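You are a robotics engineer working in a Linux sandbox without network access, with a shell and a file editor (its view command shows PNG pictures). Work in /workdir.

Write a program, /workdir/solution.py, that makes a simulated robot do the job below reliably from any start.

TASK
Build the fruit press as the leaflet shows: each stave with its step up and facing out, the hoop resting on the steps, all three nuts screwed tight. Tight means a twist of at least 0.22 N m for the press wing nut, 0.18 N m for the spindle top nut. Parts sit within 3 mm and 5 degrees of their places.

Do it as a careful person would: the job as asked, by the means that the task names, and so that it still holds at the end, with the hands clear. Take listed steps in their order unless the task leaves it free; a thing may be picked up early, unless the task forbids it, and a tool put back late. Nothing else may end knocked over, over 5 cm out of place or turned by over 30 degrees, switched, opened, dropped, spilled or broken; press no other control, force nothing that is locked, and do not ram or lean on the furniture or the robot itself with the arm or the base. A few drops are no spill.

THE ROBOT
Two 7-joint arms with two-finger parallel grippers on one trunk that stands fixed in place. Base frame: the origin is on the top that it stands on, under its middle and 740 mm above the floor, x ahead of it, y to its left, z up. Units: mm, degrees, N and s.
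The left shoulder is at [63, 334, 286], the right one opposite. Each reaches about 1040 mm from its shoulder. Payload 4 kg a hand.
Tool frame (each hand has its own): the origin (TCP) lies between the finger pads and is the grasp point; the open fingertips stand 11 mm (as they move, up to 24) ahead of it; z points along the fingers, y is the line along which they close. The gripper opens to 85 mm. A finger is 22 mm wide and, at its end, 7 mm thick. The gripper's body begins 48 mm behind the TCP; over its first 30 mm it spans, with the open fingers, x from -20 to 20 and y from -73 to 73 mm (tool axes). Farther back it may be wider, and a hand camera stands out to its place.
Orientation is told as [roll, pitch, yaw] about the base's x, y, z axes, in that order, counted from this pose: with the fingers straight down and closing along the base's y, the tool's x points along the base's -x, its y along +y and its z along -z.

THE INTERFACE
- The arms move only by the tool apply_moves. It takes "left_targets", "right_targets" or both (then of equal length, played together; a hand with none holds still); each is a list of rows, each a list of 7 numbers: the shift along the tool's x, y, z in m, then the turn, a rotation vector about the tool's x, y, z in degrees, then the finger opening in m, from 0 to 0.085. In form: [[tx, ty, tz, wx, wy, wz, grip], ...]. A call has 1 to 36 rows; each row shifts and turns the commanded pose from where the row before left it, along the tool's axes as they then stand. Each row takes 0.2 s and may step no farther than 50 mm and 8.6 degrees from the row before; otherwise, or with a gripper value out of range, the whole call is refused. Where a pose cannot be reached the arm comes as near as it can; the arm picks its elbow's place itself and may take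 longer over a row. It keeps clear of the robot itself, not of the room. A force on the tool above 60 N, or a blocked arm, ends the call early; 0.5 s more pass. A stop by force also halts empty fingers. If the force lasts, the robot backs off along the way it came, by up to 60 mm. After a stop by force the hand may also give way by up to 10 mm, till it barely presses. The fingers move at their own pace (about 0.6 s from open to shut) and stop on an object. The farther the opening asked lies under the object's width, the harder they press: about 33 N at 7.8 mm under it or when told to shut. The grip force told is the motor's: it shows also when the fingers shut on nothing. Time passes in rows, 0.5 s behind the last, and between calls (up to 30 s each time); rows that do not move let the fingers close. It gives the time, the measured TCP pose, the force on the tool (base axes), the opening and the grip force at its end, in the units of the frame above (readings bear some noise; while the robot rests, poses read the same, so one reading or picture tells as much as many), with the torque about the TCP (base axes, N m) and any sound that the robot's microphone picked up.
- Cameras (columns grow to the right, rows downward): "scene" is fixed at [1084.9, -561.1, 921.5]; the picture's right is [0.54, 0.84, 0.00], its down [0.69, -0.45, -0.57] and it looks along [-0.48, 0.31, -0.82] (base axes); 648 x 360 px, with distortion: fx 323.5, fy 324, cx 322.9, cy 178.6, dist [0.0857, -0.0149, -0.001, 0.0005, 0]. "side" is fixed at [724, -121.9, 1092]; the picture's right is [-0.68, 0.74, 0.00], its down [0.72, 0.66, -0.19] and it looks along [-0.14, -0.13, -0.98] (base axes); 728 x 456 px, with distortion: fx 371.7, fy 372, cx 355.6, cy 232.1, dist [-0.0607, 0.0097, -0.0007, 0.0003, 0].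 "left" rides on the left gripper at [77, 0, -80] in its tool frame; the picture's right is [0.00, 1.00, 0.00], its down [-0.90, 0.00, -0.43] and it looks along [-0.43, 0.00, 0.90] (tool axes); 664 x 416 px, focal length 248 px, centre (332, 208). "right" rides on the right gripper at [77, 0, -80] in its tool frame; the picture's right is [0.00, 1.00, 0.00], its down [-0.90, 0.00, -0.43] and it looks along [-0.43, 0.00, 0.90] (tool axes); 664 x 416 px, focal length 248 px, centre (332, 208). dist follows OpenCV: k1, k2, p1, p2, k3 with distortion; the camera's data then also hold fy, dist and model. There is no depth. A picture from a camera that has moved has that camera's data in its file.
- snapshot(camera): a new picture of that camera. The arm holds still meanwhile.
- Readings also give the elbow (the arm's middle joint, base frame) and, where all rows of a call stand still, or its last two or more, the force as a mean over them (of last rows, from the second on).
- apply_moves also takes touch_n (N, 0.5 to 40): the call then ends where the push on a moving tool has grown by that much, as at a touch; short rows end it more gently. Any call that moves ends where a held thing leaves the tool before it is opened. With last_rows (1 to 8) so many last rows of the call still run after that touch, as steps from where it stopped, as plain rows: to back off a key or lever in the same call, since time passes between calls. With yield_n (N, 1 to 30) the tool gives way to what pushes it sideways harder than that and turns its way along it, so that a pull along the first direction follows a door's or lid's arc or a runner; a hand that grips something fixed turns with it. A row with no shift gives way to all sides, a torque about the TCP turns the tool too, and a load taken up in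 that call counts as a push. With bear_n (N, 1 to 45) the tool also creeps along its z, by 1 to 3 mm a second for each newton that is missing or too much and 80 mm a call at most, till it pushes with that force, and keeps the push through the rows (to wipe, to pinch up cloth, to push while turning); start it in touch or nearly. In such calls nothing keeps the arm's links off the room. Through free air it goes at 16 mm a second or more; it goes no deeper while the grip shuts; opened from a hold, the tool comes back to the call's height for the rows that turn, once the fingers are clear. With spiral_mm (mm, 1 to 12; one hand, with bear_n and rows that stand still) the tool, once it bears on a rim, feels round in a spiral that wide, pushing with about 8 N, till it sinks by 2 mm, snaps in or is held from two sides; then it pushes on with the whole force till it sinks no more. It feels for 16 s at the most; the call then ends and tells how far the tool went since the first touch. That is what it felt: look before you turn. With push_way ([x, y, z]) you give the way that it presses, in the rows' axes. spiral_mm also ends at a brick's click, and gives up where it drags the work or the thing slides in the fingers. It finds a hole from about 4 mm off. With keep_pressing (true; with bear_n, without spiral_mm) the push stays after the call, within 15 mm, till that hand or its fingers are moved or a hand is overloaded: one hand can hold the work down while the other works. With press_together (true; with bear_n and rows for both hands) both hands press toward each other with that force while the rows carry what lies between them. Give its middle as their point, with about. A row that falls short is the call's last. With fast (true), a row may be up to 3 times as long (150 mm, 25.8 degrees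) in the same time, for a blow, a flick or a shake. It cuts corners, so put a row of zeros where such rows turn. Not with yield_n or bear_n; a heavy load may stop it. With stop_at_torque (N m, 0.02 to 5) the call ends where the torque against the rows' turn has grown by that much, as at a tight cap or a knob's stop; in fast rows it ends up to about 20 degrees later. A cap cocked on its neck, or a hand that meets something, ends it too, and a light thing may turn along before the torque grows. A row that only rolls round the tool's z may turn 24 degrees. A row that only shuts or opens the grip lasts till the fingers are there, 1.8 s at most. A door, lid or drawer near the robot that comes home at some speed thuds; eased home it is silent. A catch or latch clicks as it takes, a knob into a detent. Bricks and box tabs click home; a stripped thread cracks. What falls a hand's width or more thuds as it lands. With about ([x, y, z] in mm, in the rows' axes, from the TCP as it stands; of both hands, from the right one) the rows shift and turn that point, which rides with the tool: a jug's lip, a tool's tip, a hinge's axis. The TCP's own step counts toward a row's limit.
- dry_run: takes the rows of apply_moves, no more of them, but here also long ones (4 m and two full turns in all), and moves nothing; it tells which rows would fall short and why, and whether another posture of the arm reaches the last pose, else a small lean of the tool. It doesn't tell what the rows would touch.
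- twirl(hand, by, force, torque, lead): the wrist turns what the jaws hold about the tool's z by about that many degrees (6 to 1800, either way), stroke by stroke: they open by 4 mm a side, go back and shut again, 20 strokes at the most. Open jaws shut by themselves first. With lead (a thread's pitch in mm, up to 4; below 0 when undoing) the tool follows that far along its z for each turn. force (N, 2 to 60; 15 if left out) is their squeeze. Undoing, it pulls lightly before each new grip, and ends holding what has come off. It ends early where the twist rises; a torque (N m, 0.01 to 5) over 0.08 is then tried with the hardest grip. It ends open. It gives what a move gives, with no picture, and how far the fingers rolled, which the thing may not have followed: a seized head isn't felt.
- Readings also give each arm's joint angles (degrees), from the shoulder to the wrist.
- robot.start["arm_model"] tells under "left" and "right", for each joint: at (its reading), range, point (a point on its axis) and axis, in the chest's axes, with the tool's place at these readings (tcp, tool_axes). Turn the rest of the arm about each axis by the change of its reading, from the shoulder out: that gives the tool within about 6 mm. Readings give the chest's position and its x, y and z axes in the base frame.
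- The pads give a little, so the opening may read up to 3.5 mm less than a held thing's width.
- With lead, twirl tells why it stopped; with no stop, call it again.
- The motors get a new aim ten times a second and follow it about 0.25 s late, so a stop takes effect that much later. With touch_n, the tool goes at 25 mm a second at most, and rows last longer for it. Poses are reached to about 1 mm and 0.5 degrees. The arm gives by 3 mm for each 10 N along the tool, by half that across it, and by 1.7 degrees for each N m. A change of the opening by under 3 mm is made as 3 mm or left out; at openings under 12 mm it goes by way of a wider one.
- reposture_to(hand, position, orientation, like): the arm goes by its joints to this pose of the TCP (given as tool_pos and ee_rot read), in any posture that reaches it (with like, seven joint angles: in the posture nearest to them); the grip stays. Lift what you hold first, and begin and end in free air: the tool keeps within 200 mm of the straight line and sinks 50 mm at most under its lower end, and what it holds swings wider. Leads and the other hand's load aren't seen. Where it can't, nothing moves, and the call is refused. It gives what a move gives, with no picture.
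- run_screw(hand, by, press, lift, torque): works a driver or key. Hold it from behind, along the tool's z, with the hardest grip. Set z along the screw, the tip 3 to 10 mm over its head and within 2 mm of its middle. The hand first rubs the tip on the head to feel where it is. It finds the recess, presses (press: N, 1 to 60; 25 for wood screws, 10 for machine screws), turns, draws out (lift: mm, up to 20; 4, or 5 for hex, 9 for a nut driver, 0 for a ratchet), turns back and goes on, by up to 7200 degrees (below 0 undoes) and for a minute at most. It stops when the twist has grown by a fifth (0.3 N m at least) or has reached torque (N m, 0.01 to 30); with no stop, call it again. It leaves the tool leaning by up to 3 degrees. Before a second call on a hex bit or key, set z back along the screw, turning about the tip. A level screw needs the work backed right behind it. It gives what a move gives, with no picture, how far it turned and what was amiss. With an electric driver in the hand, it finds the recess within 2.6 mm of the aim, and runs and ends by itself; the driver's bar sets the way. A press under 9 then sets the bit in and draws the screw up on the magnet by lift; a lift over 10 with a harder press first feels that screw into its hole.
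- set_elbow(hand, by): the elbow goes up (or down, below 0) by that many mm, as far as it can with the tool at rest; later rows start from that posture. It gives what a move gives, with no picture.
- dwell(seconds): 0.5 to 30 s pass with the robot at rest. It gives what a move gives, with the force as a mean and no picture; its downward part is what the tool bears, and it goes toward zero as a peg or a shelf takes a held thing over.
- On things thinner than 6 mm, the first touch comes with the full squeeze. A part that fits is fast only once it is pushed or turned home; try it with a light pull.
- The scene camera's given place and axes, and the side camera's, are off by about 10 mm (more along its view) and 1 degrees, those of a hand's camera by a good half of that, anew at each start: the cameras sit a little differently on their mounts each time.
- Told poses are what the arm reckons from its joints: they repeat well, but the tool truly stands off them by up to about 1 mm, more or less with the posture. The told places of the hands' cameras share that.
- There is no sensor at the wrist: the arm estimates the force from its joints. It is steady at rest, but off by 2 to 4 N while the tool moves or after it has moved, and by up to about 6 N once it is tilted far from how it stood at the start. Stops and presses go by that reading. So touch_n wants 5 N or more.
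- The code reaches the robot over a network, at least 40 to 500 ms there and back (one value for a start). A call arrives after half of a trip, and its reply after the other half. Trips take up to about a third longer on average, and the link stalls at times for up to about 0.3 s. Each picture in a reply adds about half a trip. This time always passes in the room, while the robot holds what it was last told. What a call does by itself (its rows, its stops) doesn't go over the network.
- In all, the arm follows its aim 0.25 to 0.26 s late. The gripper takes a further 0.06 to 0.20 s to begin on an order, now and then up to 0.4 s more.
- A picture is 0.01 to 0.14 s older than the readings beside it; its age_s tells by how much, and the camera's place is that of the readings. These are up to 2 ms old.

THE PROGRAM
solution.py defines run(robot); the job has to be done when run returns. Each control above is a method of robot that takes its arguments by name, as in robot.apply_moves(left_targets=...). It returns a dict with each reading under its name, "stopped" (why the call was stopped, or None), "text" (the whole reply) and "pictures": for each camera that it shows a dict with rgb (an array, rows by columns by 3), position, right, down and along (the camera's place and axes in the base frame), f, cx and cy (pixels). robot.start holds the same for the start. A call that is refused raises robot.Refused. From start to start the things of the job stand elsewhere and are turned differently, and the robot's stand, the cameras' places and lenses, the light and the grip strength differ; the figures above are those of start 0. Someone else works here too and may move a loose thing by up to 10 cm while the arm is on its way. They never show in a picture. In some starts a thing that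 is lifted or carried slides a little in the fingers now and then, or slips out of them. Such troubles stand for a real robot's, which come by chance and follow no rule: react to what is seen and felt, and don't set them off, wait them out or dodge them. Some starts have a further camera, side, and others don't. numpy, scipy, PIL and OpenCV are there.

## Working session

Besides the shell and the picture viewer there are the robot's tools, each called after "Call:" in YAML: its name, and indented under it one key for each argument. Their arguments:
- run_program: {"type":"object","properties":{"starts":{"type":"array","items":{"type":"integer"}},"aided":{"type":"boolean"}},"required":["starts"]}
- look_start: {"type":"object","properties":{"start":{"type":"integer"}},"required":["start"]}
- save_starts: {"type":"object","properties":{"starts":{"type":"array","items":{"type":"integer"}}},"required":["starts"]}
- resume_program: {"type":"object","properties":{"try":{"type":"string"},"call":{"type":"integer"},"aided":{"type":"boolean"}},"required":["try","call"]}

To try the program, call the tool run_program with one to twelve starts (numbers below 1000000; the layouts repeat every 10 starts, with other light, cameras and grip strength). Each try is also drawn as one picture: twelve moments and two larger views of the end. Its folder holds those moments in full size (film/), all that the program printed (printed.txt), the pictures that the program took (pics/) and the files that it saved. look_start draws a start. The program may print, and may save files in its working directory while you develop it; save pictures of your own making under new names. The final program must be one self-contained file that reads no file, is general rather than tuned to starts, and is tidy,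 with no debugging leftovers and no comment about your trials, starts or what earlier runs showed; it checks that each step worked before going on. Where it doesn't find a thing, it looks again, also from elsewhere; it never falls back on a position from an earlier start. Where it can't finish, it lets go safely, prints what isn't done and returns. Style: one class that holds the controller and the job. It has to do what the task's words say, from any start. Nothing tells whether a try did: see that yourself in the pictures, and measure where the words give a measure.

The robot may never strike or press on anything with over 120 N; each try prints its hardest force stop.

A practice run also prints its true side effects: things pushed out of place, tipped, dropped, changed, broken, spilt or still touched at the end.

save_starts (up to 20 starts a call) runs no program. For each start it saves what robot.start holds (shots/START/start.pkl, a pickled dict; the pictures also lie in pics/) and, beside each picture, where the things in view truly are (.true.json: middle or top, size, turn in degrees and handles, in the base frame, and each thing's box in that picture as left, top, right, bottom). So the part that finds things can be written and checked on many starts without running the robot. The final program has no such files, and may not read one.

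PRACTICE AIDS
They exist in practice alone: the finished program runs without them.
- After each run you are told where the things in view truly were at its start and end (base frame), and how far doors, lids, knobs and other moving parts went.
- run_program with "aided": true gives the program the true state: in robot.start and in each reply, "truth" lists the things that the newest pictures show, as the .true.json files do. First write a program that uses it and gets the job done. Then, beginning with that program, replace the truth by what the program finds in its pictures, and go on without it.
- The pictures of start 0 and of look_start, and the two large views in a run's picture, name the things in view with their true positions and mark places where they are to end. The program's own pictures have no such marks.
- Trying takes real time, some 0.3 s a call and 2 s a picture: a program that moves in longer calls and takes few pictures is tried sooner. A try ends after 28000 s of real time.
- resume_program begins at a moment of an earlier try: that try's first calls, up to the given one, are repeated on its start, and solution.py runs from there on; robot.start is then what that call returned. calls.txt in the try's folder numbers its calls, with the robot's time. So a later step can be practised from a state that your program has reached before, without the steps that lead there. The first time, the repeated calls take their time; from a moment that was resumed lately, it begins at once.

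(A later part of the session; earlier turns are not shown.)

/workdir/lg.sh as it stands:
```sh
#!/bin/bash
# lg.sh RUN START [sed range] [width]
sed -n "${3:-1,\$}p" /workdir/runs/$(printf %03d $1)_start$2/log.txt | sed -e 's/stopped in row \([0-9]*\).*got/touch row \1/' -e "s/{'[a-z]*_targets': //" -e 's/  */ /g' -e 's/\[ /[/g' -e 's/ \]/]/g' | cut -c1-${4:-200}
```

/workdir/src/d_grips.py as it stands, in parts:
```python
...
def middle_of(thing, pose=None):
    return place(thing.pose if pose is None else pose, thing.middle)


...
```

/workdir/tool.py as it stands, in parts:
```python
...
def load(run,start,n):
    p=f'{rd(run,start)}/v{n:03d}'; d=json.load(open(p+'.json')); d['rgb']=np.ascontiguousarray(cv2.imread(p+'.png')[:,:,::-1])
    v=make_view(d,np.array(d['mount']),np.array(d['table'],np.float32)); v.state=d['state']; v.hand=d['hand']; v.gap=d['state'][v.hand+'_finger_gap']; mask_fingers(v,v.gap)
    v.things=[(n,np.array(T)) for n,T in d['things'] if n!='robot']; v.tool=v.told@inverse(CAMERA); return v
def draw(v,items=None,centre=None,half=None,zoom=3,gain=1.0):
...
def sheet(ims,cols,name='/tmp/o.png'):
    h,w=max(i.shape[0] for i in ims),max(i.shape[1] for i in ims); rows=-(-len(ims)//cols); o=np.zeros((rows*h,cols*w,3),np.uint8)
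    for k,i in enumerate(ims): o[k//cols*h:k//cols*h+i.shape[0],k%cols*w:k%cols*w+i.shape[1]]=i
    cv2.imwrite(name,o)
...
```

```bash
cd /workdir; ./lg.sh 20 30 '816,1098' 210 | grep -v "advance.screw 2[0-9] \|advance.screw 1[0-9] "
```

```text
==== wing nut: call 444, t763.3, real 973 s, cpu 108 s, 199 MB
#445 t768.3 r peek.travel 19 at [215.1 -412.7 58.2] [-23.3 18.2 -67.4] F [-0.3 -2.2 -1.1] Tz -0.28 gap 30.3 0.0 J [-33 36 -16 129 16 46 120]
#446 t769.7 r travel.set_fingers 1 at [214.9 -412.7 59.3] [-23.2 18.1 -67.3] F [0.8 -2. -0.2] Tz -0.28 gap 85.1 0.0 J [-33 36 -16 129 16 46 120]
#447 snap v099
#448 t778.1 r peek.travel 36 at [220.1 -404.5 149.3] [28.3 5.6 37.1] F [-1.2 -2.4 0.8] Tz -0.27 gap 85.1 0.0 J [-3 23 39 127 -15 66 -91]
#449 t780.1 r peek.travel 7 at [220.3 -403.7 58.8] [23.4 18.4 8.1] F [-0.2 -0.4 1.] Tz -0.14 gap 85.1 0.1 J [-6 40 39 131 -31 53 -104]
#450 snap v100
 examine wing nut 0.58 n320 by [-1.6, -1.0, 0.4] [4.8, -6.7, 0.4]
 match wing nut near [174, -383, 8] 27t 0.34 n283 [176.4, -375.2, 7.5] rpy [105.8, 3.5, -32.4] 0.4s
 match wing nut near [174, -383, 8] 954t 0.58 n320 [177.8, -376.5, 12.9] rpy [-121.7, 0.9, 141.9] 4.3s
EXAMINED wing nut True [177.7, -376.5, 13.2] rpy [121.1, -1.3, -38.1]
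PLAN wing nut right final False score -24.4 w11 grip [12.7, 26.0, 5.5] rpy [90.0, 0.0, 140.0] tilt 48->40 to [259.1, -259.6, 26.3] rpy [90.0, 0.0, 89.9] 34.8s
#451 t811.6 r travel.set_fingers 1 at [220.4 -404. 59.3] [23.3 18.2 8.1] F [-0.1 -0.3 0.5] Tz -0.13 gap 20.4 0.0 J [-6 40 39 131 -31 53 -104]
#452 t816.3 r fetch.travel 20 at [177.1 -398.6 86.8] [-37.8 -32. 165.5] F [-0.1 -2.3 -2.3] Tz -0.4 gap 20.4 0.0 J [-62 42 -8 126 -8 59 35]
#453 snap v101
 refit wing nut 0.57 n149 by [1.2, -0.5, 0.0] [0.3, 0.0, 0.4]
#454 t819.2 r fetch.grasp 4 10 at [178.4 -399.8 32.2] [-37.9 -32.3 165.9] F [-1.3 -2.5 -1.2] Tz -0.3 gap 20.4 0.1 J [-61 51 -7 125 -8 51 36]
#455 t820.2 r squeeze.set_fingers 1 at [178.3 -399.5 32.5] [-37.9 -32.3 166.] F [-2.1 -1.3 0.4] Tz -0.34 gap 11.1 43.0 J [-61 51 -7 125 -8 51 36]
#456 t821.2 r advance.fetch 2 at [178.9 -399.5 62.4] [-37.8 -32.2 165.9] F [0.5 -0.6 -2.5] Tz -0.31 gap 11.1 42.8 J [-61 46 -8 126 -8 56 35]
#457 snap v102
 check_hold wing nut 0.60 n59 by [0.8, -0.2, -0.8] [0.2, 0.3, 0.5]
#458 t826.6 r set_down.travel 22 at [264.2 -247.3 81.8] [0.4 -39.5 -90.3] F [4.7 -2.9 -2.6] Tz -0.38 gap 11.1 42.2 J [30 43 -34 125 43 67 -9]
#459 snap v103
 check_hold wing nut 0.58 n59 by [-0.2, -0.2, 0.3] [0.2, 0.0, -0.1]
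 refit rack 0.54 n327 by [0.1, 0.6, 0.0] [0.0, 0.0, 0.0]
#460 t829.2 r advance.set_down 2 6 at [265.3 -247.5 50.8] [0.3 -39.8 -90.3] F [3.3 -3.5 -2.] Tz -0.17 gap 11.1 43.0 J [32 48 -31 125 46 63 -12] 
 >> ["touch row 2"]
#461 t830.2 r let_go.set_fingers 1 at [264.6 -246. 50.8] [0.3 -39.8 -90.3] F [3.3 -2.7 -1.6] Tz -0.22 gap 21.1 0.1 J [32 48 -31 125 46 63 -12]
#462 t831.3 r let_go.rise 2 at [264.6 -246.4 91.3] [0.3 -39.6 -90.4] F [4.3 -1.5 -1.1] Tz -0.41 gap 21.1 0.1 J [30 42 -34 124 42 68 -7]
#463 t836.9 r peek.travel 23 at [276.8 -212.8 82.] [8.3 19.2 93.1] F [3.4 -2.2 -1.6] Tz -0.27 gap 21.1 0.0 J [47 29 8 126 9 44 -135]
#464 t838.5 r travel.set_fingers 1 at [276.8 -213. 82.] [8.3 19.2 93.2] F [3.2 -1.9 -1.6] Tz -0.25 gap 85.1 0.1 J [47 29 8 126 9 44 -135]
#465 snap v104
#466 t841.5 r peek.travel 8 at [295.9 -255.8 93.1] [10. -0.3 33.8] F [0.4 -1.1 1.4] Tz -0.21 gap 85.1 0.0 J [14 19 10 137 -24 31 -130]
#467 snap v105
 examine wing nut 0.56 n291 by [0.5, 0.1, -1.2] [-3.4, -0.2, -0.2]
 match wing nut near [269, -259, 26] 27t 0.56 n291 [259.6, -258.9, 25.0] rpy [89.5, 3.7, 89.5] 0.4s
 match wing nut near [269, -259, 26] 954t 0.56 n292 [259.5, -259.0, 25.1] rpy [90.2, 2.0, 90.0] 4.1s
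EXAMINED wing nut True [259.6, -258.9, 26.8] rpy [89.5, 3.7, 89.5]
PLAN wing nut right final False score -5.4 w42 grip [0.0, -12.6, 26.1] rpy [0.0, 50.0, -90.0] tilt 40->50 to [377.6, 45.3, 0.0] rpy [0.0, 0.0, 60.0] 15.3s
#468 t860.0 r travel.set_fingers 1 at [295.9 -255.7 93.] [10.3 0. 33.9] F [0.9 -1.2 1.5] Tz -0.19 gap 56.2 0.1 J [14 19 10 137 -23 32 -130]
#469 t864.4 r fetch.travel 19 at [285.6 -258.3 94.] [4.8 -39.3 176.5] F [2.2 -2. -0.5] Tz -0.32 gap 56.2 0.0 J [-5 44 -25 109 8 70 -26]
#470 snap v106
 refit wing nut 0.50 n157 by [3.0, 0.8, -0.1] [0.0, -0.2, -0.1]
#471 t867.5 r fetch.grasp 4 10 at [288.6 -257.2 39.6] [4.8 -39.3 176.5] F [1.4 -0.9 -0.3] Tz -0.17 gap 56.2 0.0 J [-4 51 -22 109 10 63 -27]
#472 t868.7 r squeeze.set_fingers 1 at [288.7 -257.5 39.8] [4.8 -39.3 176.5] F [1.5 -2.1 0.1] Tz -0.14 gap 42.2 38.8 J [-4 51 -22 109 10 63 -27]
#473 t869.7 r advance.fetch 2 at [288.4 -256.9 69.5] [4.8 -39.2 176.5] F [1.1 -2.1 1.4] Tz -0.38 gap 42.2 39.7 J [-4 47 -23 109 9 66 -26]
#474 snap v107
 check_hold wing nut 0.48 n134 by [0.6, 0.4, -0.9] [1.2, -0.6, 0.0]
 slid? 0.56 in tool [-2.6, -0.2, 4.0] [0.6, -1.9, -0.9]
#475 t872.0 r set_down.travel 3 at [288.5 -257.2 150.5] [4.8 -39.3 176.5] F [1.8 -2.1 -1.8] Tz -0.43 gap 42.2 39.1 J [-7 38 -27 106 6 78 -26]
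#476 t874.1 r set_down.travel 3 at [288. -257.4 250.3] [4.8 -39.3 176.5] F [0.2 -3.3 -0.8] Tz -0.54 gap 42.2 39.2 J [-8 28 -28 100 2 94 -24]
#477 t884.7 r travel.swing_to at [391.2 37.7 179.5] [-0.2 52. -31.2] F [-2.5 -2.1 -1.5] Tz -0.51 gap 42.2 39.0 J [24 52 -1 72 -40 91 136]
#478 t886.0 r set_down.travel 3 at [391.5 37.5 60.9] [0. 52. -31.1] F [-0.5 -0.8 0.1] Tz -0.29 gap 42.2 39.6 J [23 63 -1 73 -40 82 144]
#479 snap v108
 check_hold wing nut 0.53 n139 by [-0.4, 0.5, 0.3] [0.7, 0.7, 0.1]
 refit rack 0.39 n135 by [-1.1, 0.5, 0.0] [0.0, 0.0, 0.2]
#480 t888.2 r advance.set_down 2 6 at [389.1 38.7 29.6] [-0.4 50.9 -31.3] F [-0.5 -2.5 4.6] Tz -0.34 gap 42.2 39.3 J [24 65 0 74 -40 79 146]
#481 t889.9 r let_go.set_fingers 1 at [389.2 38.5 29.5] [-0.5 50.8 -31.4] F [0.4 -2.7 0.1] Tz -0.34 gap 56.2 0.2 J [24 65 0 74 -40 79 146]
#482 t890.9 r let_go.rise 2 at [389.2 38.3 66.9] [-0.5 50.7 -31.5] F [-1.4 -1.2 -1.1] Tz -0.43 gap 56.2 0.1 J [24 61 -1 74 -40 81 144]
#483 t892.6 r peek.travel 2 at [431.3 14.5 44.5] [0.1 41.5 -29.9] F [0.4 -1.9 1.] Tz -0.31 gap 56.2 0.1 J [25 61 4 72 -36 78 144]
#484 t893.8 r travel.set_fingers 1 at [431.2 14.6 44.5] [0.1 41.5 -29.8] F [0.3 -2. 0.8] Tz -0.31 gap 85.1 0.1 J [25 61 4 72 -36 78 144]
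#485 snap v109
#486 t896.3 r peek.travel 6 at [415.9 49.9 71.1] [-4. 12.6 -1.3] F [1.2 -2.2 0.] Tz -0.11 gap 85.1 0.1 J [48 51 9 75 -14 68 144]
#487 snap v110
 examine wing nut 0.57 n323 by [0.6, -0.8, 0.2] [-2.1, -0.4, -0.3]
 match wing nut near [376, 46, 10] 27t 0.57 n323 [376.2, 45.3, 0.2] rpy [-1.5, 1.8, 59.9] 0.3s
 match wing nut near [376, 46, 10] 954t 0.57 n323 [376.2, 45.3, 0.2] rpy [-1.5, 1.8, 59.9] 3.9s
EXAMINED wing nut True [376.1, 45.7, 0.0] rpy [-0.0, 0.0, 59.9]
PLAN wing nut right final True score 4.5 w42 grip [0.0, 0.0, 28.9] rpy [0.0, 0.0, 90.0] tilt 0->0 to [475.8, -181.4, 186.0] rpy [0.0, 0.0, 4.7] 2.5s
#488 t904.8 r travel.set_fingers 1 at [415.2 49.8 71.1] [-4. 12.6 -1.3] F [1.2 -2.2 0.3] Tz -0.1 gap 56.2 0.1 J [48 51 9 75 -14 68 144]
#489 t906.4 r fetch.travel 4 at [377.2 45.6 84.4] [-0.1 0.2 -30.2] F [1.2 -0.8 -0.3] Tz -0.14 gap 56.2 0.0 J [62 40 20 95 -17 48 115]
#490 snap v111
 refit wing nut 0.66 n169 by [0.4, -0.2, -0.0] [-0.1, 0.0, 0.6]
#491 t909.3 r fetch.grasp 4 10 at [376.7 44.5 28.9] [-0.1 -0.2 -29.7] F [2.6 -0.7 -0.1] Tz 0.09 gap 56.2 0.0 J [61 45 18 98 -20 40 117]
#492 t910.5 r squeeze.set_fingers 1 at [377.2 45.5 29.1] [-0.1 -0.2 -29.7] F [2.5 -1. 0.1] Tz 0.08 gap 41.4 38.3 J [61 46 18 97 -20 40 117]
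#493 t911.5 r advance.fetch 2 at [376.8 45. 58.6] [0. -0.2 -29.7] F [2.4 -1.8 -1.1] Tz -0.2 gap 41.4 38.4 J [62 42 19 97 -18 44 116]
#494 snap v112
 check_hold wing nut 0.66 n129 by [-0.2, -0.1, -0.1] [-0.2, 0.1, -0.2]
#495 t914.4 r fit_in.travel 3 at [376.7 45.5 150.2] [0. -0.2 -29.7] F [1.5 -1.1 -0.4] Tz -0.1 gap 41.4 37.8 J [64 34 23 92 -15 57 114]
#496 t919.0 r travel.swing_to at [476.6 -182.3 340.3] [0.2 0. -74.9] F [0.8 -0.4 -1.7] Tz -0.09 gap 41.4 37.9 J [5 19 -22 78 7 84 79]
#497 t920.0 r fit_in.travel 2 at [476.2 -182.1 260.] [0.3 0. -74.9] F [1.6 -0.2 -0.3] Tz -0.01 gap 41.4 37.8 J [5 22 -21 90 8 70 78]
#498 snap v113
 check_hold wing nut 0.69 n128 by [-0.2, -0.3, -0.0] [-0.0, 0.1, 0.1]
 refit base 0.50 n644 by [-0.6, -0.3, 0.0] [0.0, 0.0, 0.3]
 align wing nut 0.61 n184 by [-0.1, 0.4, 0.0] [0.0, 0.0, -0.0]
#499 t921.5 r advance.fit_in 2 at [475.7 -182.3 240.3] [0.2 0. -74.9] F [-0.1 -0.9 -0.1] Tz -0.05 gap 41.4 38.3 J [5 23 -21 92 9 66 77]
#500 snap v114
 check_hold wing nut 0.66 n129 by [-0.0, -0.2, -0.0] [0.1, 0.1, -0.0]
 refit base 0.51 n634 by [0.3, -0.3, 0.0] [0.0, 0.0, 0.1]
 align wing nut 0.62 n173 by [-0.1, 0.3, 0.0] [0.0, 0.0, -0.0]
#501 t922.9 r land.land 1 at [474.9 -182.5 234.9] [0.4 -0.2 -74.9] F [0.9 -1.8 0.1] Tz -0.1 gap 41.4 38.0 J [5 23 -21 93 9 65 77]
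#502 t924.7 r land.land 6 6 at [475.7 -182.4 222.7] [0.5 -0.3 -74.9] F [0.5 -1.3 2.3] Tz -0.12 gap 41.4 37.9 J [5 24 -21 94 10 63 77] 
 >> ["touch row 6"]
LANDED wing nut True calls 2 [-0.0, -0.3, 7.5] [-0.0, -0.1, -0.0]
 >> ['stopped in row 22 (right hand): the torque grew by the amount asked; the commanded pose is now the measured one']
#526 t1044.3 r screw.set_fingers 1 at [475.8 -181.8 214.9] [0. -0.4 106.9] F [1.6 -1.8 0.5] Tz 0.08 gap 55.9 0.2 J [-20 38 -65 94 36 72 -126]
#527 t1075.9 r advance.screw 90 30 1.25 0.35 at [476. -182.6 215.2] [0.4 -0.5 110.] F [1.3 -1.5 -0.4] Tz -0.08 gap 61.0 0.1 J [-14 32 -51 94 26 67 -113] 
 >> ['fingers rolled: 60.0', 'strokes: 4', 'stopped: the twist at the wrist rose to the torque asked for']
#528 t1076.9 r screw.set_fingers 1 at [476. -182.7 215.2] [0.4 -0.5 110.] F [1.4 -1.5 -0.4] Tz -0.07 gap 56.2 0.2 J [-14 32 -51 94 26 67 -113]
#529 t1078.0 r screw.rise 2 at [475.4 -182.1 260.3] [0.3 -0.5 110.] F [1.3 -1.4 -1.] Tz -0.2 gap 56.2 0.0 J [-14 29 -52 89 23 74 -110]
#530 t1080.0 r peek.travel 4 at [452.4 -133.8 246.2] [4.5 26.4 121.8] F [3.9 -3. -1.3] Tz -0.2 gap 56.2 0.0 J [17 34 -43 88 43 87 -128]
#531 t1081.0 r travel.set_fingers 1 at [452.4 -134.4 246.] [4.4 26.4 121.7] F [3.7 -3.3 -2.6] Tz -0.21 gap 85.1 0.1 J [17 33 -43 88 43 87 -128]
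#532 snap v115
#533 t1083.5 r peek.travel 6 at [475.3 -160.3 265.4] [-0.3 -2.6 90.1] F [0.3 -2.3 -0.7] Tz -0.08 gap 85.1 0.0 J [-10 27 -47 88 19 72 -129]
#534 snap v116
 examine wing nut 0.30 n314 by [0.6, -1.6, 0.7] [-3.8, -0.4, 0.7]
 match wing nut near [475, -182, 196] 27t 0.43 n321 [476.2, -182.7, 187.2] rpy [-0.8, -0.3, -7.7] 0.4s
 match wing nut near [475, -182, 196] 954t 0.43 n321 [476.2, -182.7, 187.2] rpy [-0.8, -0.3, -7.7] 4.3s
EXAMINED wing nut True [476.2, -182.6, 187.2] rpy [-0.0, -0.0, -7.7]
 off seat wing nut [1.1 1.2 0.]
==== wing nut: call 534, t1083.5, real 1530 s, cpu 185 s, 285 MB
#535 t1091.6 r peek.travel 11 at [490.9 -317.8 68.7] [4.2 12.4 61.5] F [2.1 -0.5 -0.4] Tz -0.04 gap 85.1 0.1 J [-11 45 -29 96 32 59 -152]
#536 snap v117
#537 t1095.2 r peek.travel 12 at [477.9 -386.9 69.8] [28.8 -3. -20.1] F [0.5 0.3 -0.7] Tz -0.11 gap 85.1 0.1 J [-48 41 -28 114 -23 30 -153]
#538 snap v118
 examine wing nut 0.55 n308 by [-0.2, 0.6, -0.7] [0.0, 3.1, -0.4]
 match wing nut near [468, -350, 9] 27t 0.56 n297 [474.5, -356.5, 8.0] rpy [87.5, -2.3, -138.2] 0.3s
 match wing nut near [468, -350, 9] 954t 0.56 n308 [474.5, -356.6, 8.1] rpy [88.0, -2.4, -138.3] 3.6s
EXAMINED wing nut True [474.5, -356.6, 8.8] rpy [88.0, -2.4, -138.3]
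PLAN wing nut right final False score -10.2 w42 grip [0.0, -17.8, 25.2] rpy [0.0, 50.0, -90.0] tilt 38->50 to [477.1, 45.2, 0.0] rpy [0.0, 0.0, -150.0] 11.2s
#539 t1111.5 r travel.set_fingers 1 at [477.9 -386.9 69.6] [28.8 -3.1 -20.] F [0.4 0.4 -0.6] Tz -0.11 gap 56.2 0.2 J [-48 41 -28 114 -23 30 -153]
#540 t1119.4 r fetch.travel 36 at [463.2 -348.5 127.9] [27.8 -2.1 -122.9] F [1.7 -2.5 -1.2] Tz 0.07 gap 56.2 0.0 J [-19 27 -42 130 79 41 -28]
#541 t1122.4 r fetch.travel 12 at [459.7 -337.3 82.5] [-2.8 -38.1 -46.3] F [3.2 -1.5 0.3] Tz 0.05 gap 56.2 0.0 J [-1 42 -39 131 89 62 24]
#542 snap v119
 refit wing nut 0.62 n168 by [0.2, 0.3, 0.0] [0.1, -0.4, -1.0]
#543 t1125.4 r fetch.grasp 4 10 at [459.5 -336.9 27.6] [-2.5 -38.4 -47.7] F [3. -1.1 -0.8] Tz -0.04 gap 56.2 0.0 J [2 52 -36 131 98 65 13]
#544 t1126.6 r squeeze.set_fingers 1 at [459.3 -337. 27.5] [-2.5 -38.4 -47.7] F [2.6 -1.7 -0.9] Tz 0.02 gap 31.1 0.0 J [2 52 -36 131 98 65 13]
#545 t1127.8 r grasp.set_fingers 1 at [459.3 -337. 27.5] [-2.5 -38.4 -47.7] F [2.6 -1.8 -0.8] Tz 0.04 gap 56.2 0.0 J [2 52 -36 131 98 65 13]
#546 t1128.8 r grasp.rise 2 at [459.8 -337.4 73.4] [-2.4 -38.4 -47.8] F [2.4 -0.9 -2.2] Tz -0.23 gap 56.2 0.0 J [0 44 -38 131 90 63 21]
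Setback with the wing nut: the fingers did not get hold of it.
#547 t1133.2 r peek.travel 13 at [440.6 -351.8 76.3] [10.2 -0.2 -146.3] F [0.6 -1.4 0.1] Tz -0.02 gap 56.2 0.0 J [-27 36 -43 122 57 41 -23]
#548 t1135.2 r travel.set_fingers 1 at [441.5 -352.1 76.6] [10.2 -0.2 -146.3] F [0.1 -0.7 -0.2] Tz -0.02 gap 85.1 0.1 J [-27 37 -43 121 57 41 -23]
#549 snap v120
#550 t1138.8 r peek.travel 12 at [457.9 -329.3 78.6] [-0.2 -2.7 120.] F [-0.3 -3.7 -1.4] Tz -0.1 gap 85.1 0.0 J [-23 36 -30 112 23 40 -81]
#551 snap v121
 examine wing nut 0.15 n320 by [-0.8, -1.1, -2.3] [2.5, -0.9, -0.1]
 match wing nut near [468, -349, 9] 27t 0.57 n309 [476.6, -359.7, 7.2] rpy [88.9, 17.6, -118.6] 0.3s
 match wing nut near [468, -349, 9] 954t 0.57 n309 [476.7, -359.7, 7.4] rpy [-89.2, -18.0, 61.4] 3.6s
EXAMINED wing nut True [476.7, -359.7, 8.6] rpy [-89.2, -18.0, 61.4]
PLAN wing nut right final False score -20.6 w11 grip [5.3, 26.3, 5.5] rpy [90.0, 0.0, 160.0] tilt 38->20 to [258.0, -188.5, 26.3] rpy [90.0, 0.0, 90.0] 34.0s
#552 t1170.3 r travel.set_fingers 1 at [457.8 -329.4 78.5] [-0.2 -2.6 120.2] F [-0.5 -3.8 -1.2] Tz -0.09 gap 20.7 0.0 J [-23 36 -30 112 23 40 -81]
#553 t1175.3 r fetch.travel 21 at [465.8 -367.6 86.4] [0.9 -38.4 61.4] F [-0.4 -2. 1.2] Tz 0.01 gap 20.7 0.0 J [-57 43 -33 118 -34 30 -58]
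#554 snap v122
 refit wing nut 0.61 n123 by [-0.2, -0.1, -0.0] [-0.5, 0.2, 0.4]
#555 t1178.3 r fetch.grasp 4 10 at [466.4 -367.7 31.9] [0.8 -37.8 61.5] F [-0.9 -1.9 -1.4] Tz -0.07 gap 20.7 0.2 J [-56 52 -34 119 -33 22 -54]
#556 t1179.5 r squeeze.set_fingers 1 at [466.3 -368.5 32.2] [0.8 -37.7 61.5] F [-1.8 -0.6 -0.4] Tz -0.19 gap 11.1 43.1 J [-56 52 -34 119 -33 22 -54]
#557 t1180.5 r advance.fetch 2 at [465.7 -368.5 62.5] [0.7 -37.7 61.6] F [0. -1.4 -1.3] Tz -0.14 gap 11.1 43.1 J [-56 47 -33 119 -33 26 -56]
#558 snap v123
 check_hold wing nut 0.61 n59 by [-0.7, -0.7, -0.8] [-0.3, 0.3, 0.2]
#559 t1182.8 r set_down.travel 3 at [465.1 -368.2 150.2] [0.8 -37.8 61.5] F [1.2 -2.3 -1.7] Tz 0.03 gap 11.1 42.8 J [-57 34 -33 116 -32 40 -64]
#560 t1187.8 r travel.swing_to at [291.2 -190.4 207.5] [0.2 -25. -139.9] F [1.5 -1. -0.5] Tz -0.2 gap 0.0 34.8 J [24 22 -13 106 6 78 0] 
 >> ['heard: thud', 'stopped (right hand): the held thing left the tool; the commanded pose is now the measured one']
Setback with the wing nut: the arm was stopped on its way.
#561 t1189.2 r let_go.set_fingers 1 at [291.5 -190.6 207.2] [0.2 -25.1 -140.1] F [2.1 -0.7 -0.5] Tz -0.21 gap 20.7 0.1 J [24 22 -13 106 6 78 0]
#562 t1190.2 r let_go.rise 2 at [291.3 -190.2 238.1] [0.2 -24.9 -140.1] F [2.1 -2.6 -0.6] Tz -0.37 gap 20.7 0.1 J [24 19 -13 103 6 83 1]
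#563 t1192.4 r peek.travel 4 at [271.5 -208.6 85.2] [-0.2 -2.6 -150.1] F [0.5 -1.5 0.7] Tz -0.14 gap 20.7 0.0 J [21 19 -10 138 7 26 -7]
#564 t1193.8 r travel.set_fingers 1 at [271.5 -208.5 85.3] [-0.3 -2.5 -150.1] F [-0.4 -0.4 0.5] Tz -0.14 gap 84.7 0.1 J [21 19 -10 138 7 26 -7]
#565 snap v124
#566 t1198.9 r peek.travel 19 at [311.9 -181.1 83.7] [10.1 0. 63.2] F [1.5 -1.8 -0.6] Tz -0.22 gap 84.7 0.0 J [42 26 26 128 -29 39 -110]
#567 snap v125
 examine wing nut 0.10 n163 by [-0.3, 0.1, 0.9] [-0.2, -0.3, -2.0]
 match wing nut near [290, -198, 17] 27t 0.18 n280 [298.0, -198.1, 11.1] rpy [-9.4, -0.7, 0.3] 0.4s
 match wing nut near [290, -198, 17] 954t 0.26 n106 [299.0, -194.0, -0.9] rpy [19.6, -0.1, -0.2] 3.7s
 match wing nut near [329, -152, 14] 27t 0.44 n289 [319.8, -146.9, 15.6] rpy [92.9, 15.3, 55.5] 0.4s
 match wing nut near [329, -152, 14] 954t 0.52 n299 [319.8, -147.5, 16.3] rpy [-90.3, -20.2, -123.6] 4.3s
#568 t1209.6 r peek.travel 4 at [338.8 -127. 83.8] [10.2 0. 93.3] F [1.4 -2.6 0.2] Tz -0.24 gap 84.7 0.0 J [46 31 20 116 -20 46 -99]
#569 snap v126
#570 t1212.1 r peek.travel 6 at [317.7 -94.9 59.6] [21.4 29.5 126.9] F [3.1 -1. -2.6] Tz -0.22 gap 84.7 0.0 J [73 50 24 98 3 65 -112]
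#571 snap v127
 examine wing nut 0.61 n258 by [-0.7, -0.5, -0.4] [1.7, 1.0, 0.7]
 match wing nut near [328, -153, 17] 27t 0.60 n270 [319.1, -147.9, 16.6] rpy [92.1, 18.4, 57.7] 0.4s
 match wing nut near [328, -153, 17] 954t 0.60 n258 [319.1, -148.0, 16.5] rpy [-91.7, -19.9, -122.3] 4.3s
EXAMINED wing nut True [319.1, -147.9, 17.2] rpy [-92.2, -19.3, -122.3]
EXAMINED wing nut True [319.1, -147.9, 17.2] rpy [-92.2, -19.3, -122.3]
Setback with the wing nut: no grip brings it to its place.
#572 t1243.3 r peek.travel 2 at [323. -103.1 67.8] [22.9 17.8 127.4] F [2.6 -2. -1.3] Tz -0.3 gap 84.7 0.0 J [63 44 20 100 -1 63 -101]
#573 snap v128
#574 t1245.6 r peek.travel 5 at [338.4 -128.2 83.1] [9.9 -0.3 93.2] F [0.1 -1.1 0.9] Tz -0.14 gap 84.7 0.1 J [46 31 20 116 -20 45 -99]
#575 snap v129
 examine wing nut 0.60 n309 by [0.4, 0.0, -0.5] [-0.0, -0.3, -0.1]
 match wing nut near [327, -153, 17] 27t 0.60 n310 [319.5, -147.9, 16.5] rpy [91.4, 18.3, 57.4] 0.5s
 match wing nut near [327, -153, 17] 954t 0.60 n309 [319.5, -147.9, 16.5] rpy [91.8, 18.4, 57.3] 4.8s
EXAMINED wing nut True [319.5, -147.9, 17.0] rpy [91.8, 18.4, 57.3]
Setback with the wing nut: no grip brings it to its place.
#576 t1276.7 r peek.travel 2 at [331.9 -114. 77.] [4.2 12.3 91.] F [3.3 -2.1 0.5] Tz -0.1 gap 84.7 0.1 J [63 35 28 113 -11 47 -119]
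#577 snap v130
#578 t1282.4 r peek.travel 21 at [290.6 -141. 76.3] [28.5 -3.2 -140.5] F [1.2 -3.6 -1.5] Tz 0.15 gap 84.7 0.1 J [69 33 6 125 33 42 -52]
#579 snap v131
 examine wing nut 0.52 n215 by [0.3, 0.3, -0.1] [-1.6, -1.7, 0.1]
 match wing nut near [328, -153, 17] 27t 0.48 n171 [319.3, -146.3, 10.7] rpy [91.4, -2.5, 51.5] 0.4s
 match wing nut near [328, -153, 17] 954t 0.53 n215 [319.8, -147.1, 18.0] rpy [-92.6, -21.4, -123.9] 3.9s
EXAMINED wing nut True [319.8, -147.1, 18.0] rpy [-92.6, -21.4, -123.9]
Setback with the wing nut: no grip brings it to its place.
#580 t1313.5 r peek.travel 2 at [289.3 -153.1 78.2] [18.5 7.2 -144.3] F [2.9 -2.7 -0.6] Tz -0.07 gap 84.7 0.0 J [68 25 12 137 40 24 -60]
#581 snap v132
#582 t1317.8 r peek.travel 15 at [317.6 -133.4 85.8] [0.1 -2.6 119.8] F [0.1 0.2 -1.4] Tz 0.03 gap 84.7 0.0 J [42 24 9 127 -13 30 -82]
#583 snap v133
 examine wing nut 0.60 n266 by [-0.1, -0.6, -1.6] [0.9, -2.8, 1.2]
 match wing nut near [328, -153, 18] 27t 0.60 n266 [319.7, -147.8, 16.4] rpy [90.4, 17.7, 56.8] 0.3s
 match wing nut near [328, -153, 18] 954t 0.60 n266 [319.7, -147.8, 16.3] rpy [-90.1, -18.8, -123.2] 3.9s
EXAMINED wing nut True [319.7, -147.8, 16.7] rpy [-90.1, -18.8, -123.2]
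Setback with the wing nut: no grip brings it to its place.
#584 t1348.8 r peek.travel 1 at [317.2 -133.3 84.6] [0.1 -2.6 119.9] F [-0.1 -1.3 -1.6] Tz 0.07 gap 84.7 0.0 J [42 24 9 128 -13 29 -82]
#585 snap v134
#586 t1353.4 r peek.travel 16 at [299.9 -156.1 82.9] [10.1 0. -147.] F [3.4 -2. 0.] Tz 0.01 gap 84.7 0.1 J [44 24 -2 131 22 30 -33]
#587 snap v135
 examine wing nut 0.59 n252 by [-0.3, 0.5, -1.7] [1.9, 0.2, -0.7]
 match wing nut near [328, -153, 17] 27t 0.58 n254 [319.4, -147.3, 14.9] rpy [91.6, 16.6, 56.6] 0.3s
 match wing nut near [328, -153, 17] 954t 0.59 n258 [319.4, -147.3, 15.1] rpy [-92.0, -17.5, -123.3] 4.1s
EXAMINED wing nut True [319.4, -147.3, 16.8] rpy [-91.4, -17.3, -123.6]
Setback with the wing nut: no grip brings it to its place.
#588 t1384.3 r peek.travel 1 at [299.9 -155.8 83.4] [10.1 0.1 -147.] F [3.3 -2. -0.2] Tz 0.0 gap 84.7 0.0 J [44 24 -2 131 22 30 -33]
#589 snap v136
#590 t1388.9 r peek.travel 16 at [317.2 -133.6 85.3] [-0.2 -2.6 119.4] F [-0.4 -0.6 -0.2] Tz 0.06 gap 84.7 0.0 J [41 24 8 128 -12 29 -83]
#591 snap v137
 examine wing nut 0.58 n255 by [-0.0, -0.1, -0.6] [-0.8, 1.5, 1.1]
 match wing nut near [328, -153, 17] 27t 0.58 n255 [319.4, -147.4, 16.2] rpy [92.1, 18.3, 57.7] 0.4s
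 match wing nut near [328, -153, 17] 954t 0.60 n248 [319.4, -147.4, 16.1] rpy [-91.7, -19.0, -122.5] 4.5s
EXAMINED wing nut True [319.4, -147.4, 17.0] rpy [-91.7, -19.0, -122.5]
Setback with the wing nut: no grip brings it to its place.
#592 t1419.9 r peek.travel 1 at [317.2 -133.5 85.2] [-0.2 -2.6 119.5] F [-0.1 -0.6 -0.2] Tz 0.05 gap 84.7 0.0 J [41 24 8 128 -12 29 -83]
#593 snap v138
#594 t1424.4 r peek.travel 16 at [299.7 -155. 82.9] [10. -0.3 -146.8] F [1.6 -0.5 -0.8] Tz 0.04 gap 84.7 0.1 J [44 24 -3 130 22 30 -33]
#595 snap v139
 examine wing nut 0.58 n253 by [-0.0, -0.1, -0.9] [-0.6, -0.3, -0.4]
 match wing nut near [328, -153, 17] 27t 0.56 n256 [319.5, -147.1, 15.6] rpy [90.8, 16.7, 56.2] 0.3s
 match wing nut near [328, -153, 17] 954t 0.58 n242 [319.4, -147.5, 16.0] rpy [-90.6, -18.9, -123.1] 5.3s
EXAMINED wing nut True [319.4, -147.5, 16.7] rpy [-90.6, -18.9, -123.1]
Setback with the wing nut: no grip brings it to its place.
#596 t1455.3 r peek.travel 1 at [301.1 -155.4 83.4] [9.9 -0.1 -146.8] F [1.7 -0.8 -1.2] Tz 0.04 gap 84.7 0.1 J [43 24 -3 130 22 30 -32]
#597 snap v140
#598 t1459.9 r peek.travel 16 at [317.4 -133.2 84.5] [0.1 -2.7 119.6] F [2.4 -0.8 1.5] Tz 0.04 gap 84.7 0.2 J [41 24 8 128 -12 29 -83]
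#599 snap v141
 examine wing nut 0.59 n244 by [-0.1, 0.2, -1.0] [0.9, 1.0, -0.0]
 match wing nut near [328, -153, 17] 27t 0.59 n254 [319.3, -147.2, 15.6] rpy [92.0, 17.8, 57.0] 0.4s
 match wing nut near [328, -153, 17] 954t 0.60 n250 [319.3, -147.4, 15.7] rpy [91.4, 18.0, 57.3] 4.0s
EXAMINED wing nut True [319.3, -147.4, 16.9] rpy [91.4, 18.0, 57.3]
Setback with the wing nut: no grip brings it to its place.
#600 t1491.0 r peek.travel 1 at [317.4 -133.2 85.] [0. -2.6 119.7] F [2.5 -1.1 1.7] Tz 0.04 gap 84.7 0.0 J [41 24 8 128 -12 29 -83]
#601 snap v142
#602 t1495.6 r peek.travel 16 at [299.5 -155.5 82.5] [10.1 -0.1 -146.7] F [1.6 -0.3 0.1] Tz 0.02 gap 84.7 0.0 J [44 24 -3 131 23 30 -33]
#603 snap v143
 examine wing nut 0.60 n255 by [0.1, -0.0, -0.6] [-0.8, 0.8, -0.5]
 match wing nut near [328, -153, 17] 27t 0.59 n254 [319.5, -147.4, 16.1] rpy [91.3, 18.3, 56.7] 0.3s
 match wing nut near [328, -153, 17] 954t 0.60 n247 [319.5, -147.4, 16.1] rpy [-91.1, -19.3, -123.3] 3.6s
EXAMINED wing nut True [319.4, -147.4, 17.0] rpy [91.7, 19.1, 56.9]
Setback with the wing nut: no grip brings it to its place.
#604 t1526.5 r peek.travel 1 at [299.8 -155.5 83.] [10. 0. -146.8] F [2.1 -0.1 0.1] Tz 0.02 gap 84.7 0.0 J [44 24 -3 131 23 30 -33]
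#605 snap v144
#606 t1531.0 r peek.travel 16 at [317.1 -133.4 84.9] [-0.1 -2.6 119.6] F [0.7 -2.3 1.8] Tz -0.12 gap 84.7 0.1 J [41 24 8 128 -12 29 -84]
#607 snap v145
 examine wing nut 0.59 n244 by [0.2, 0.1, -1.4] [0.4, -0.8, -0.5]
 match wing nut near [328, -153, 17] 27t 0.57 n257 [319.6, -147.3, 15.5] rpy [91.1, 17.2, 56.5] 0.3s
 match wing nut near [328, -153, 17] 954t 0.58 n245 [319.7, -147.3, 15.4] rpy [-90.3, -18.1, -123.8] 3.8s
EXAMINED wing nut True [319.7, -147.3, 16.8] rpy [91.2, 18.3, 56.3]
Setback with the wing nut: no grip brings it to its place.
Giving up: the wing nut would not go in.
#608 t1565.3 r clear_away.travel 14 at [385.8 -564.6 398.1] [-0.2 -0.1 144.7] F [2.4 -1.2 -1.7] Tz -0.23 gap 84.7 0.0 J [-11 13 33 77 -7 92 8]
Not in place: wing nut, bar, top nut.
==== end 1565.3 real 2845 cpu 1145
```

```bash
cd /workdir; export OMP_NUM_THREADS=1; cat > /tmp/a.py <<'E'
from tool import *
ims=[]
for n in (118,119,121,122,123,129,133,135):
    v=load(20,30,n); T=[T for k,T in v.things if k=='wing nut'][-1]
    ims.append(draw(v,[(TH['wing nut'].shape,T)] if n in(119,122) else [],middle_of(TH['wing nut'],T),75,3))
sheet(ims,4)
E
python /tmp/a.py 2>&1 || PYTHONPATH=/workdir python /tmp/a.py
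```

```text
(no output)
```

View /tmp/o.png

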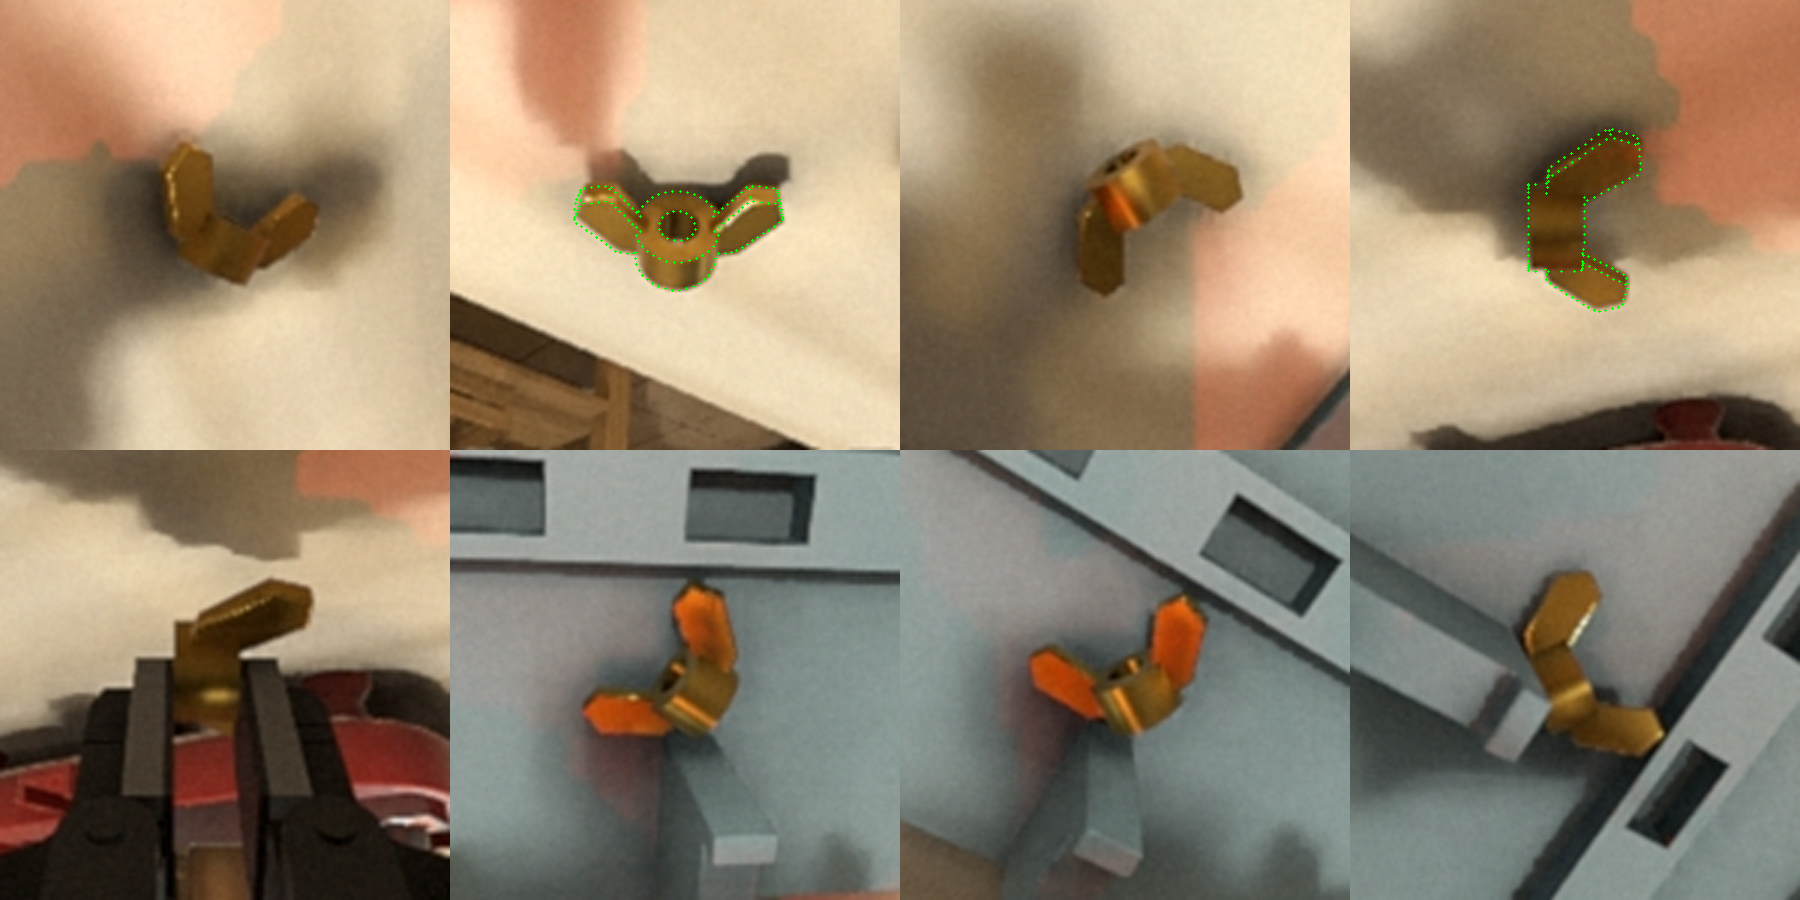

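```bash
cd /workdir; n=$(grep -n "==== wing nut" runs/020_start31/log.txt | head -1 | cut -d: -f1); ./lg.sh 20 31 "$n,\$p" 190 | grep -v "advance.screw 2[0-9] \|advance.screw 1[0-9] \|peek\.\|travel.set_f\|overview\|snap \|      match\| match " | head -170
```

```text
sed: -e expression #1, char 7: extra characters after command
```

```bash
cd /workdir; n=$(grep -n "==== wing nut" runs/020_start35/log.txt | head -1 | cut -d: -f1); ./lg.sh 20 35 "$n,\$p" 230 | head -60; grep -A12 WORLD runs/020_start35/log.txt | head -14
```

```text
WORLD 
   base [549.2, -169.3, 0.0] rpy [0.0, 0.0, 0.0] 
   rack [269.6, -222.5, 0.0] rpy [0.0, 0.0, -0.9] 
   mat [833.9, -231.1, 0.0] rpy [0.0, 0.0, 0.1] 
   leaflet [804.9, -53.9, 0.0] rpy [0.0, 0.0, -3.4] 
   ring [824.5, -156.6, 8.0] rpy [-0.0, -0.0, -0.1] 
   hoop [682.7, -354.0, 4.4] rpy [0.0, -0.0, 0.0] 
   plunger [826.5, -276.7, 8.0] rpy [-0.0, 0.0, -0.0] 
   beam [271.4, -115.5, 53.6] rpy [0.0, 0.0, -0.9] 
   wing nut [137.0, -340.1, 17.2] rpy [93.5, -17.0, 79.2] 
   wing nut [129.2, -251.7, 10.2] rpy [14.2, 0.7, 127.5] 
   bar [320.5, -395.6, 13.8] rpy [90.0, 0.0, 157.8] 
   top nut [933.2, -377.4, 2.4] rpy [8.0, -15.2, -1.1]sed: -e expression #1, char 7: extra characters after command
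```

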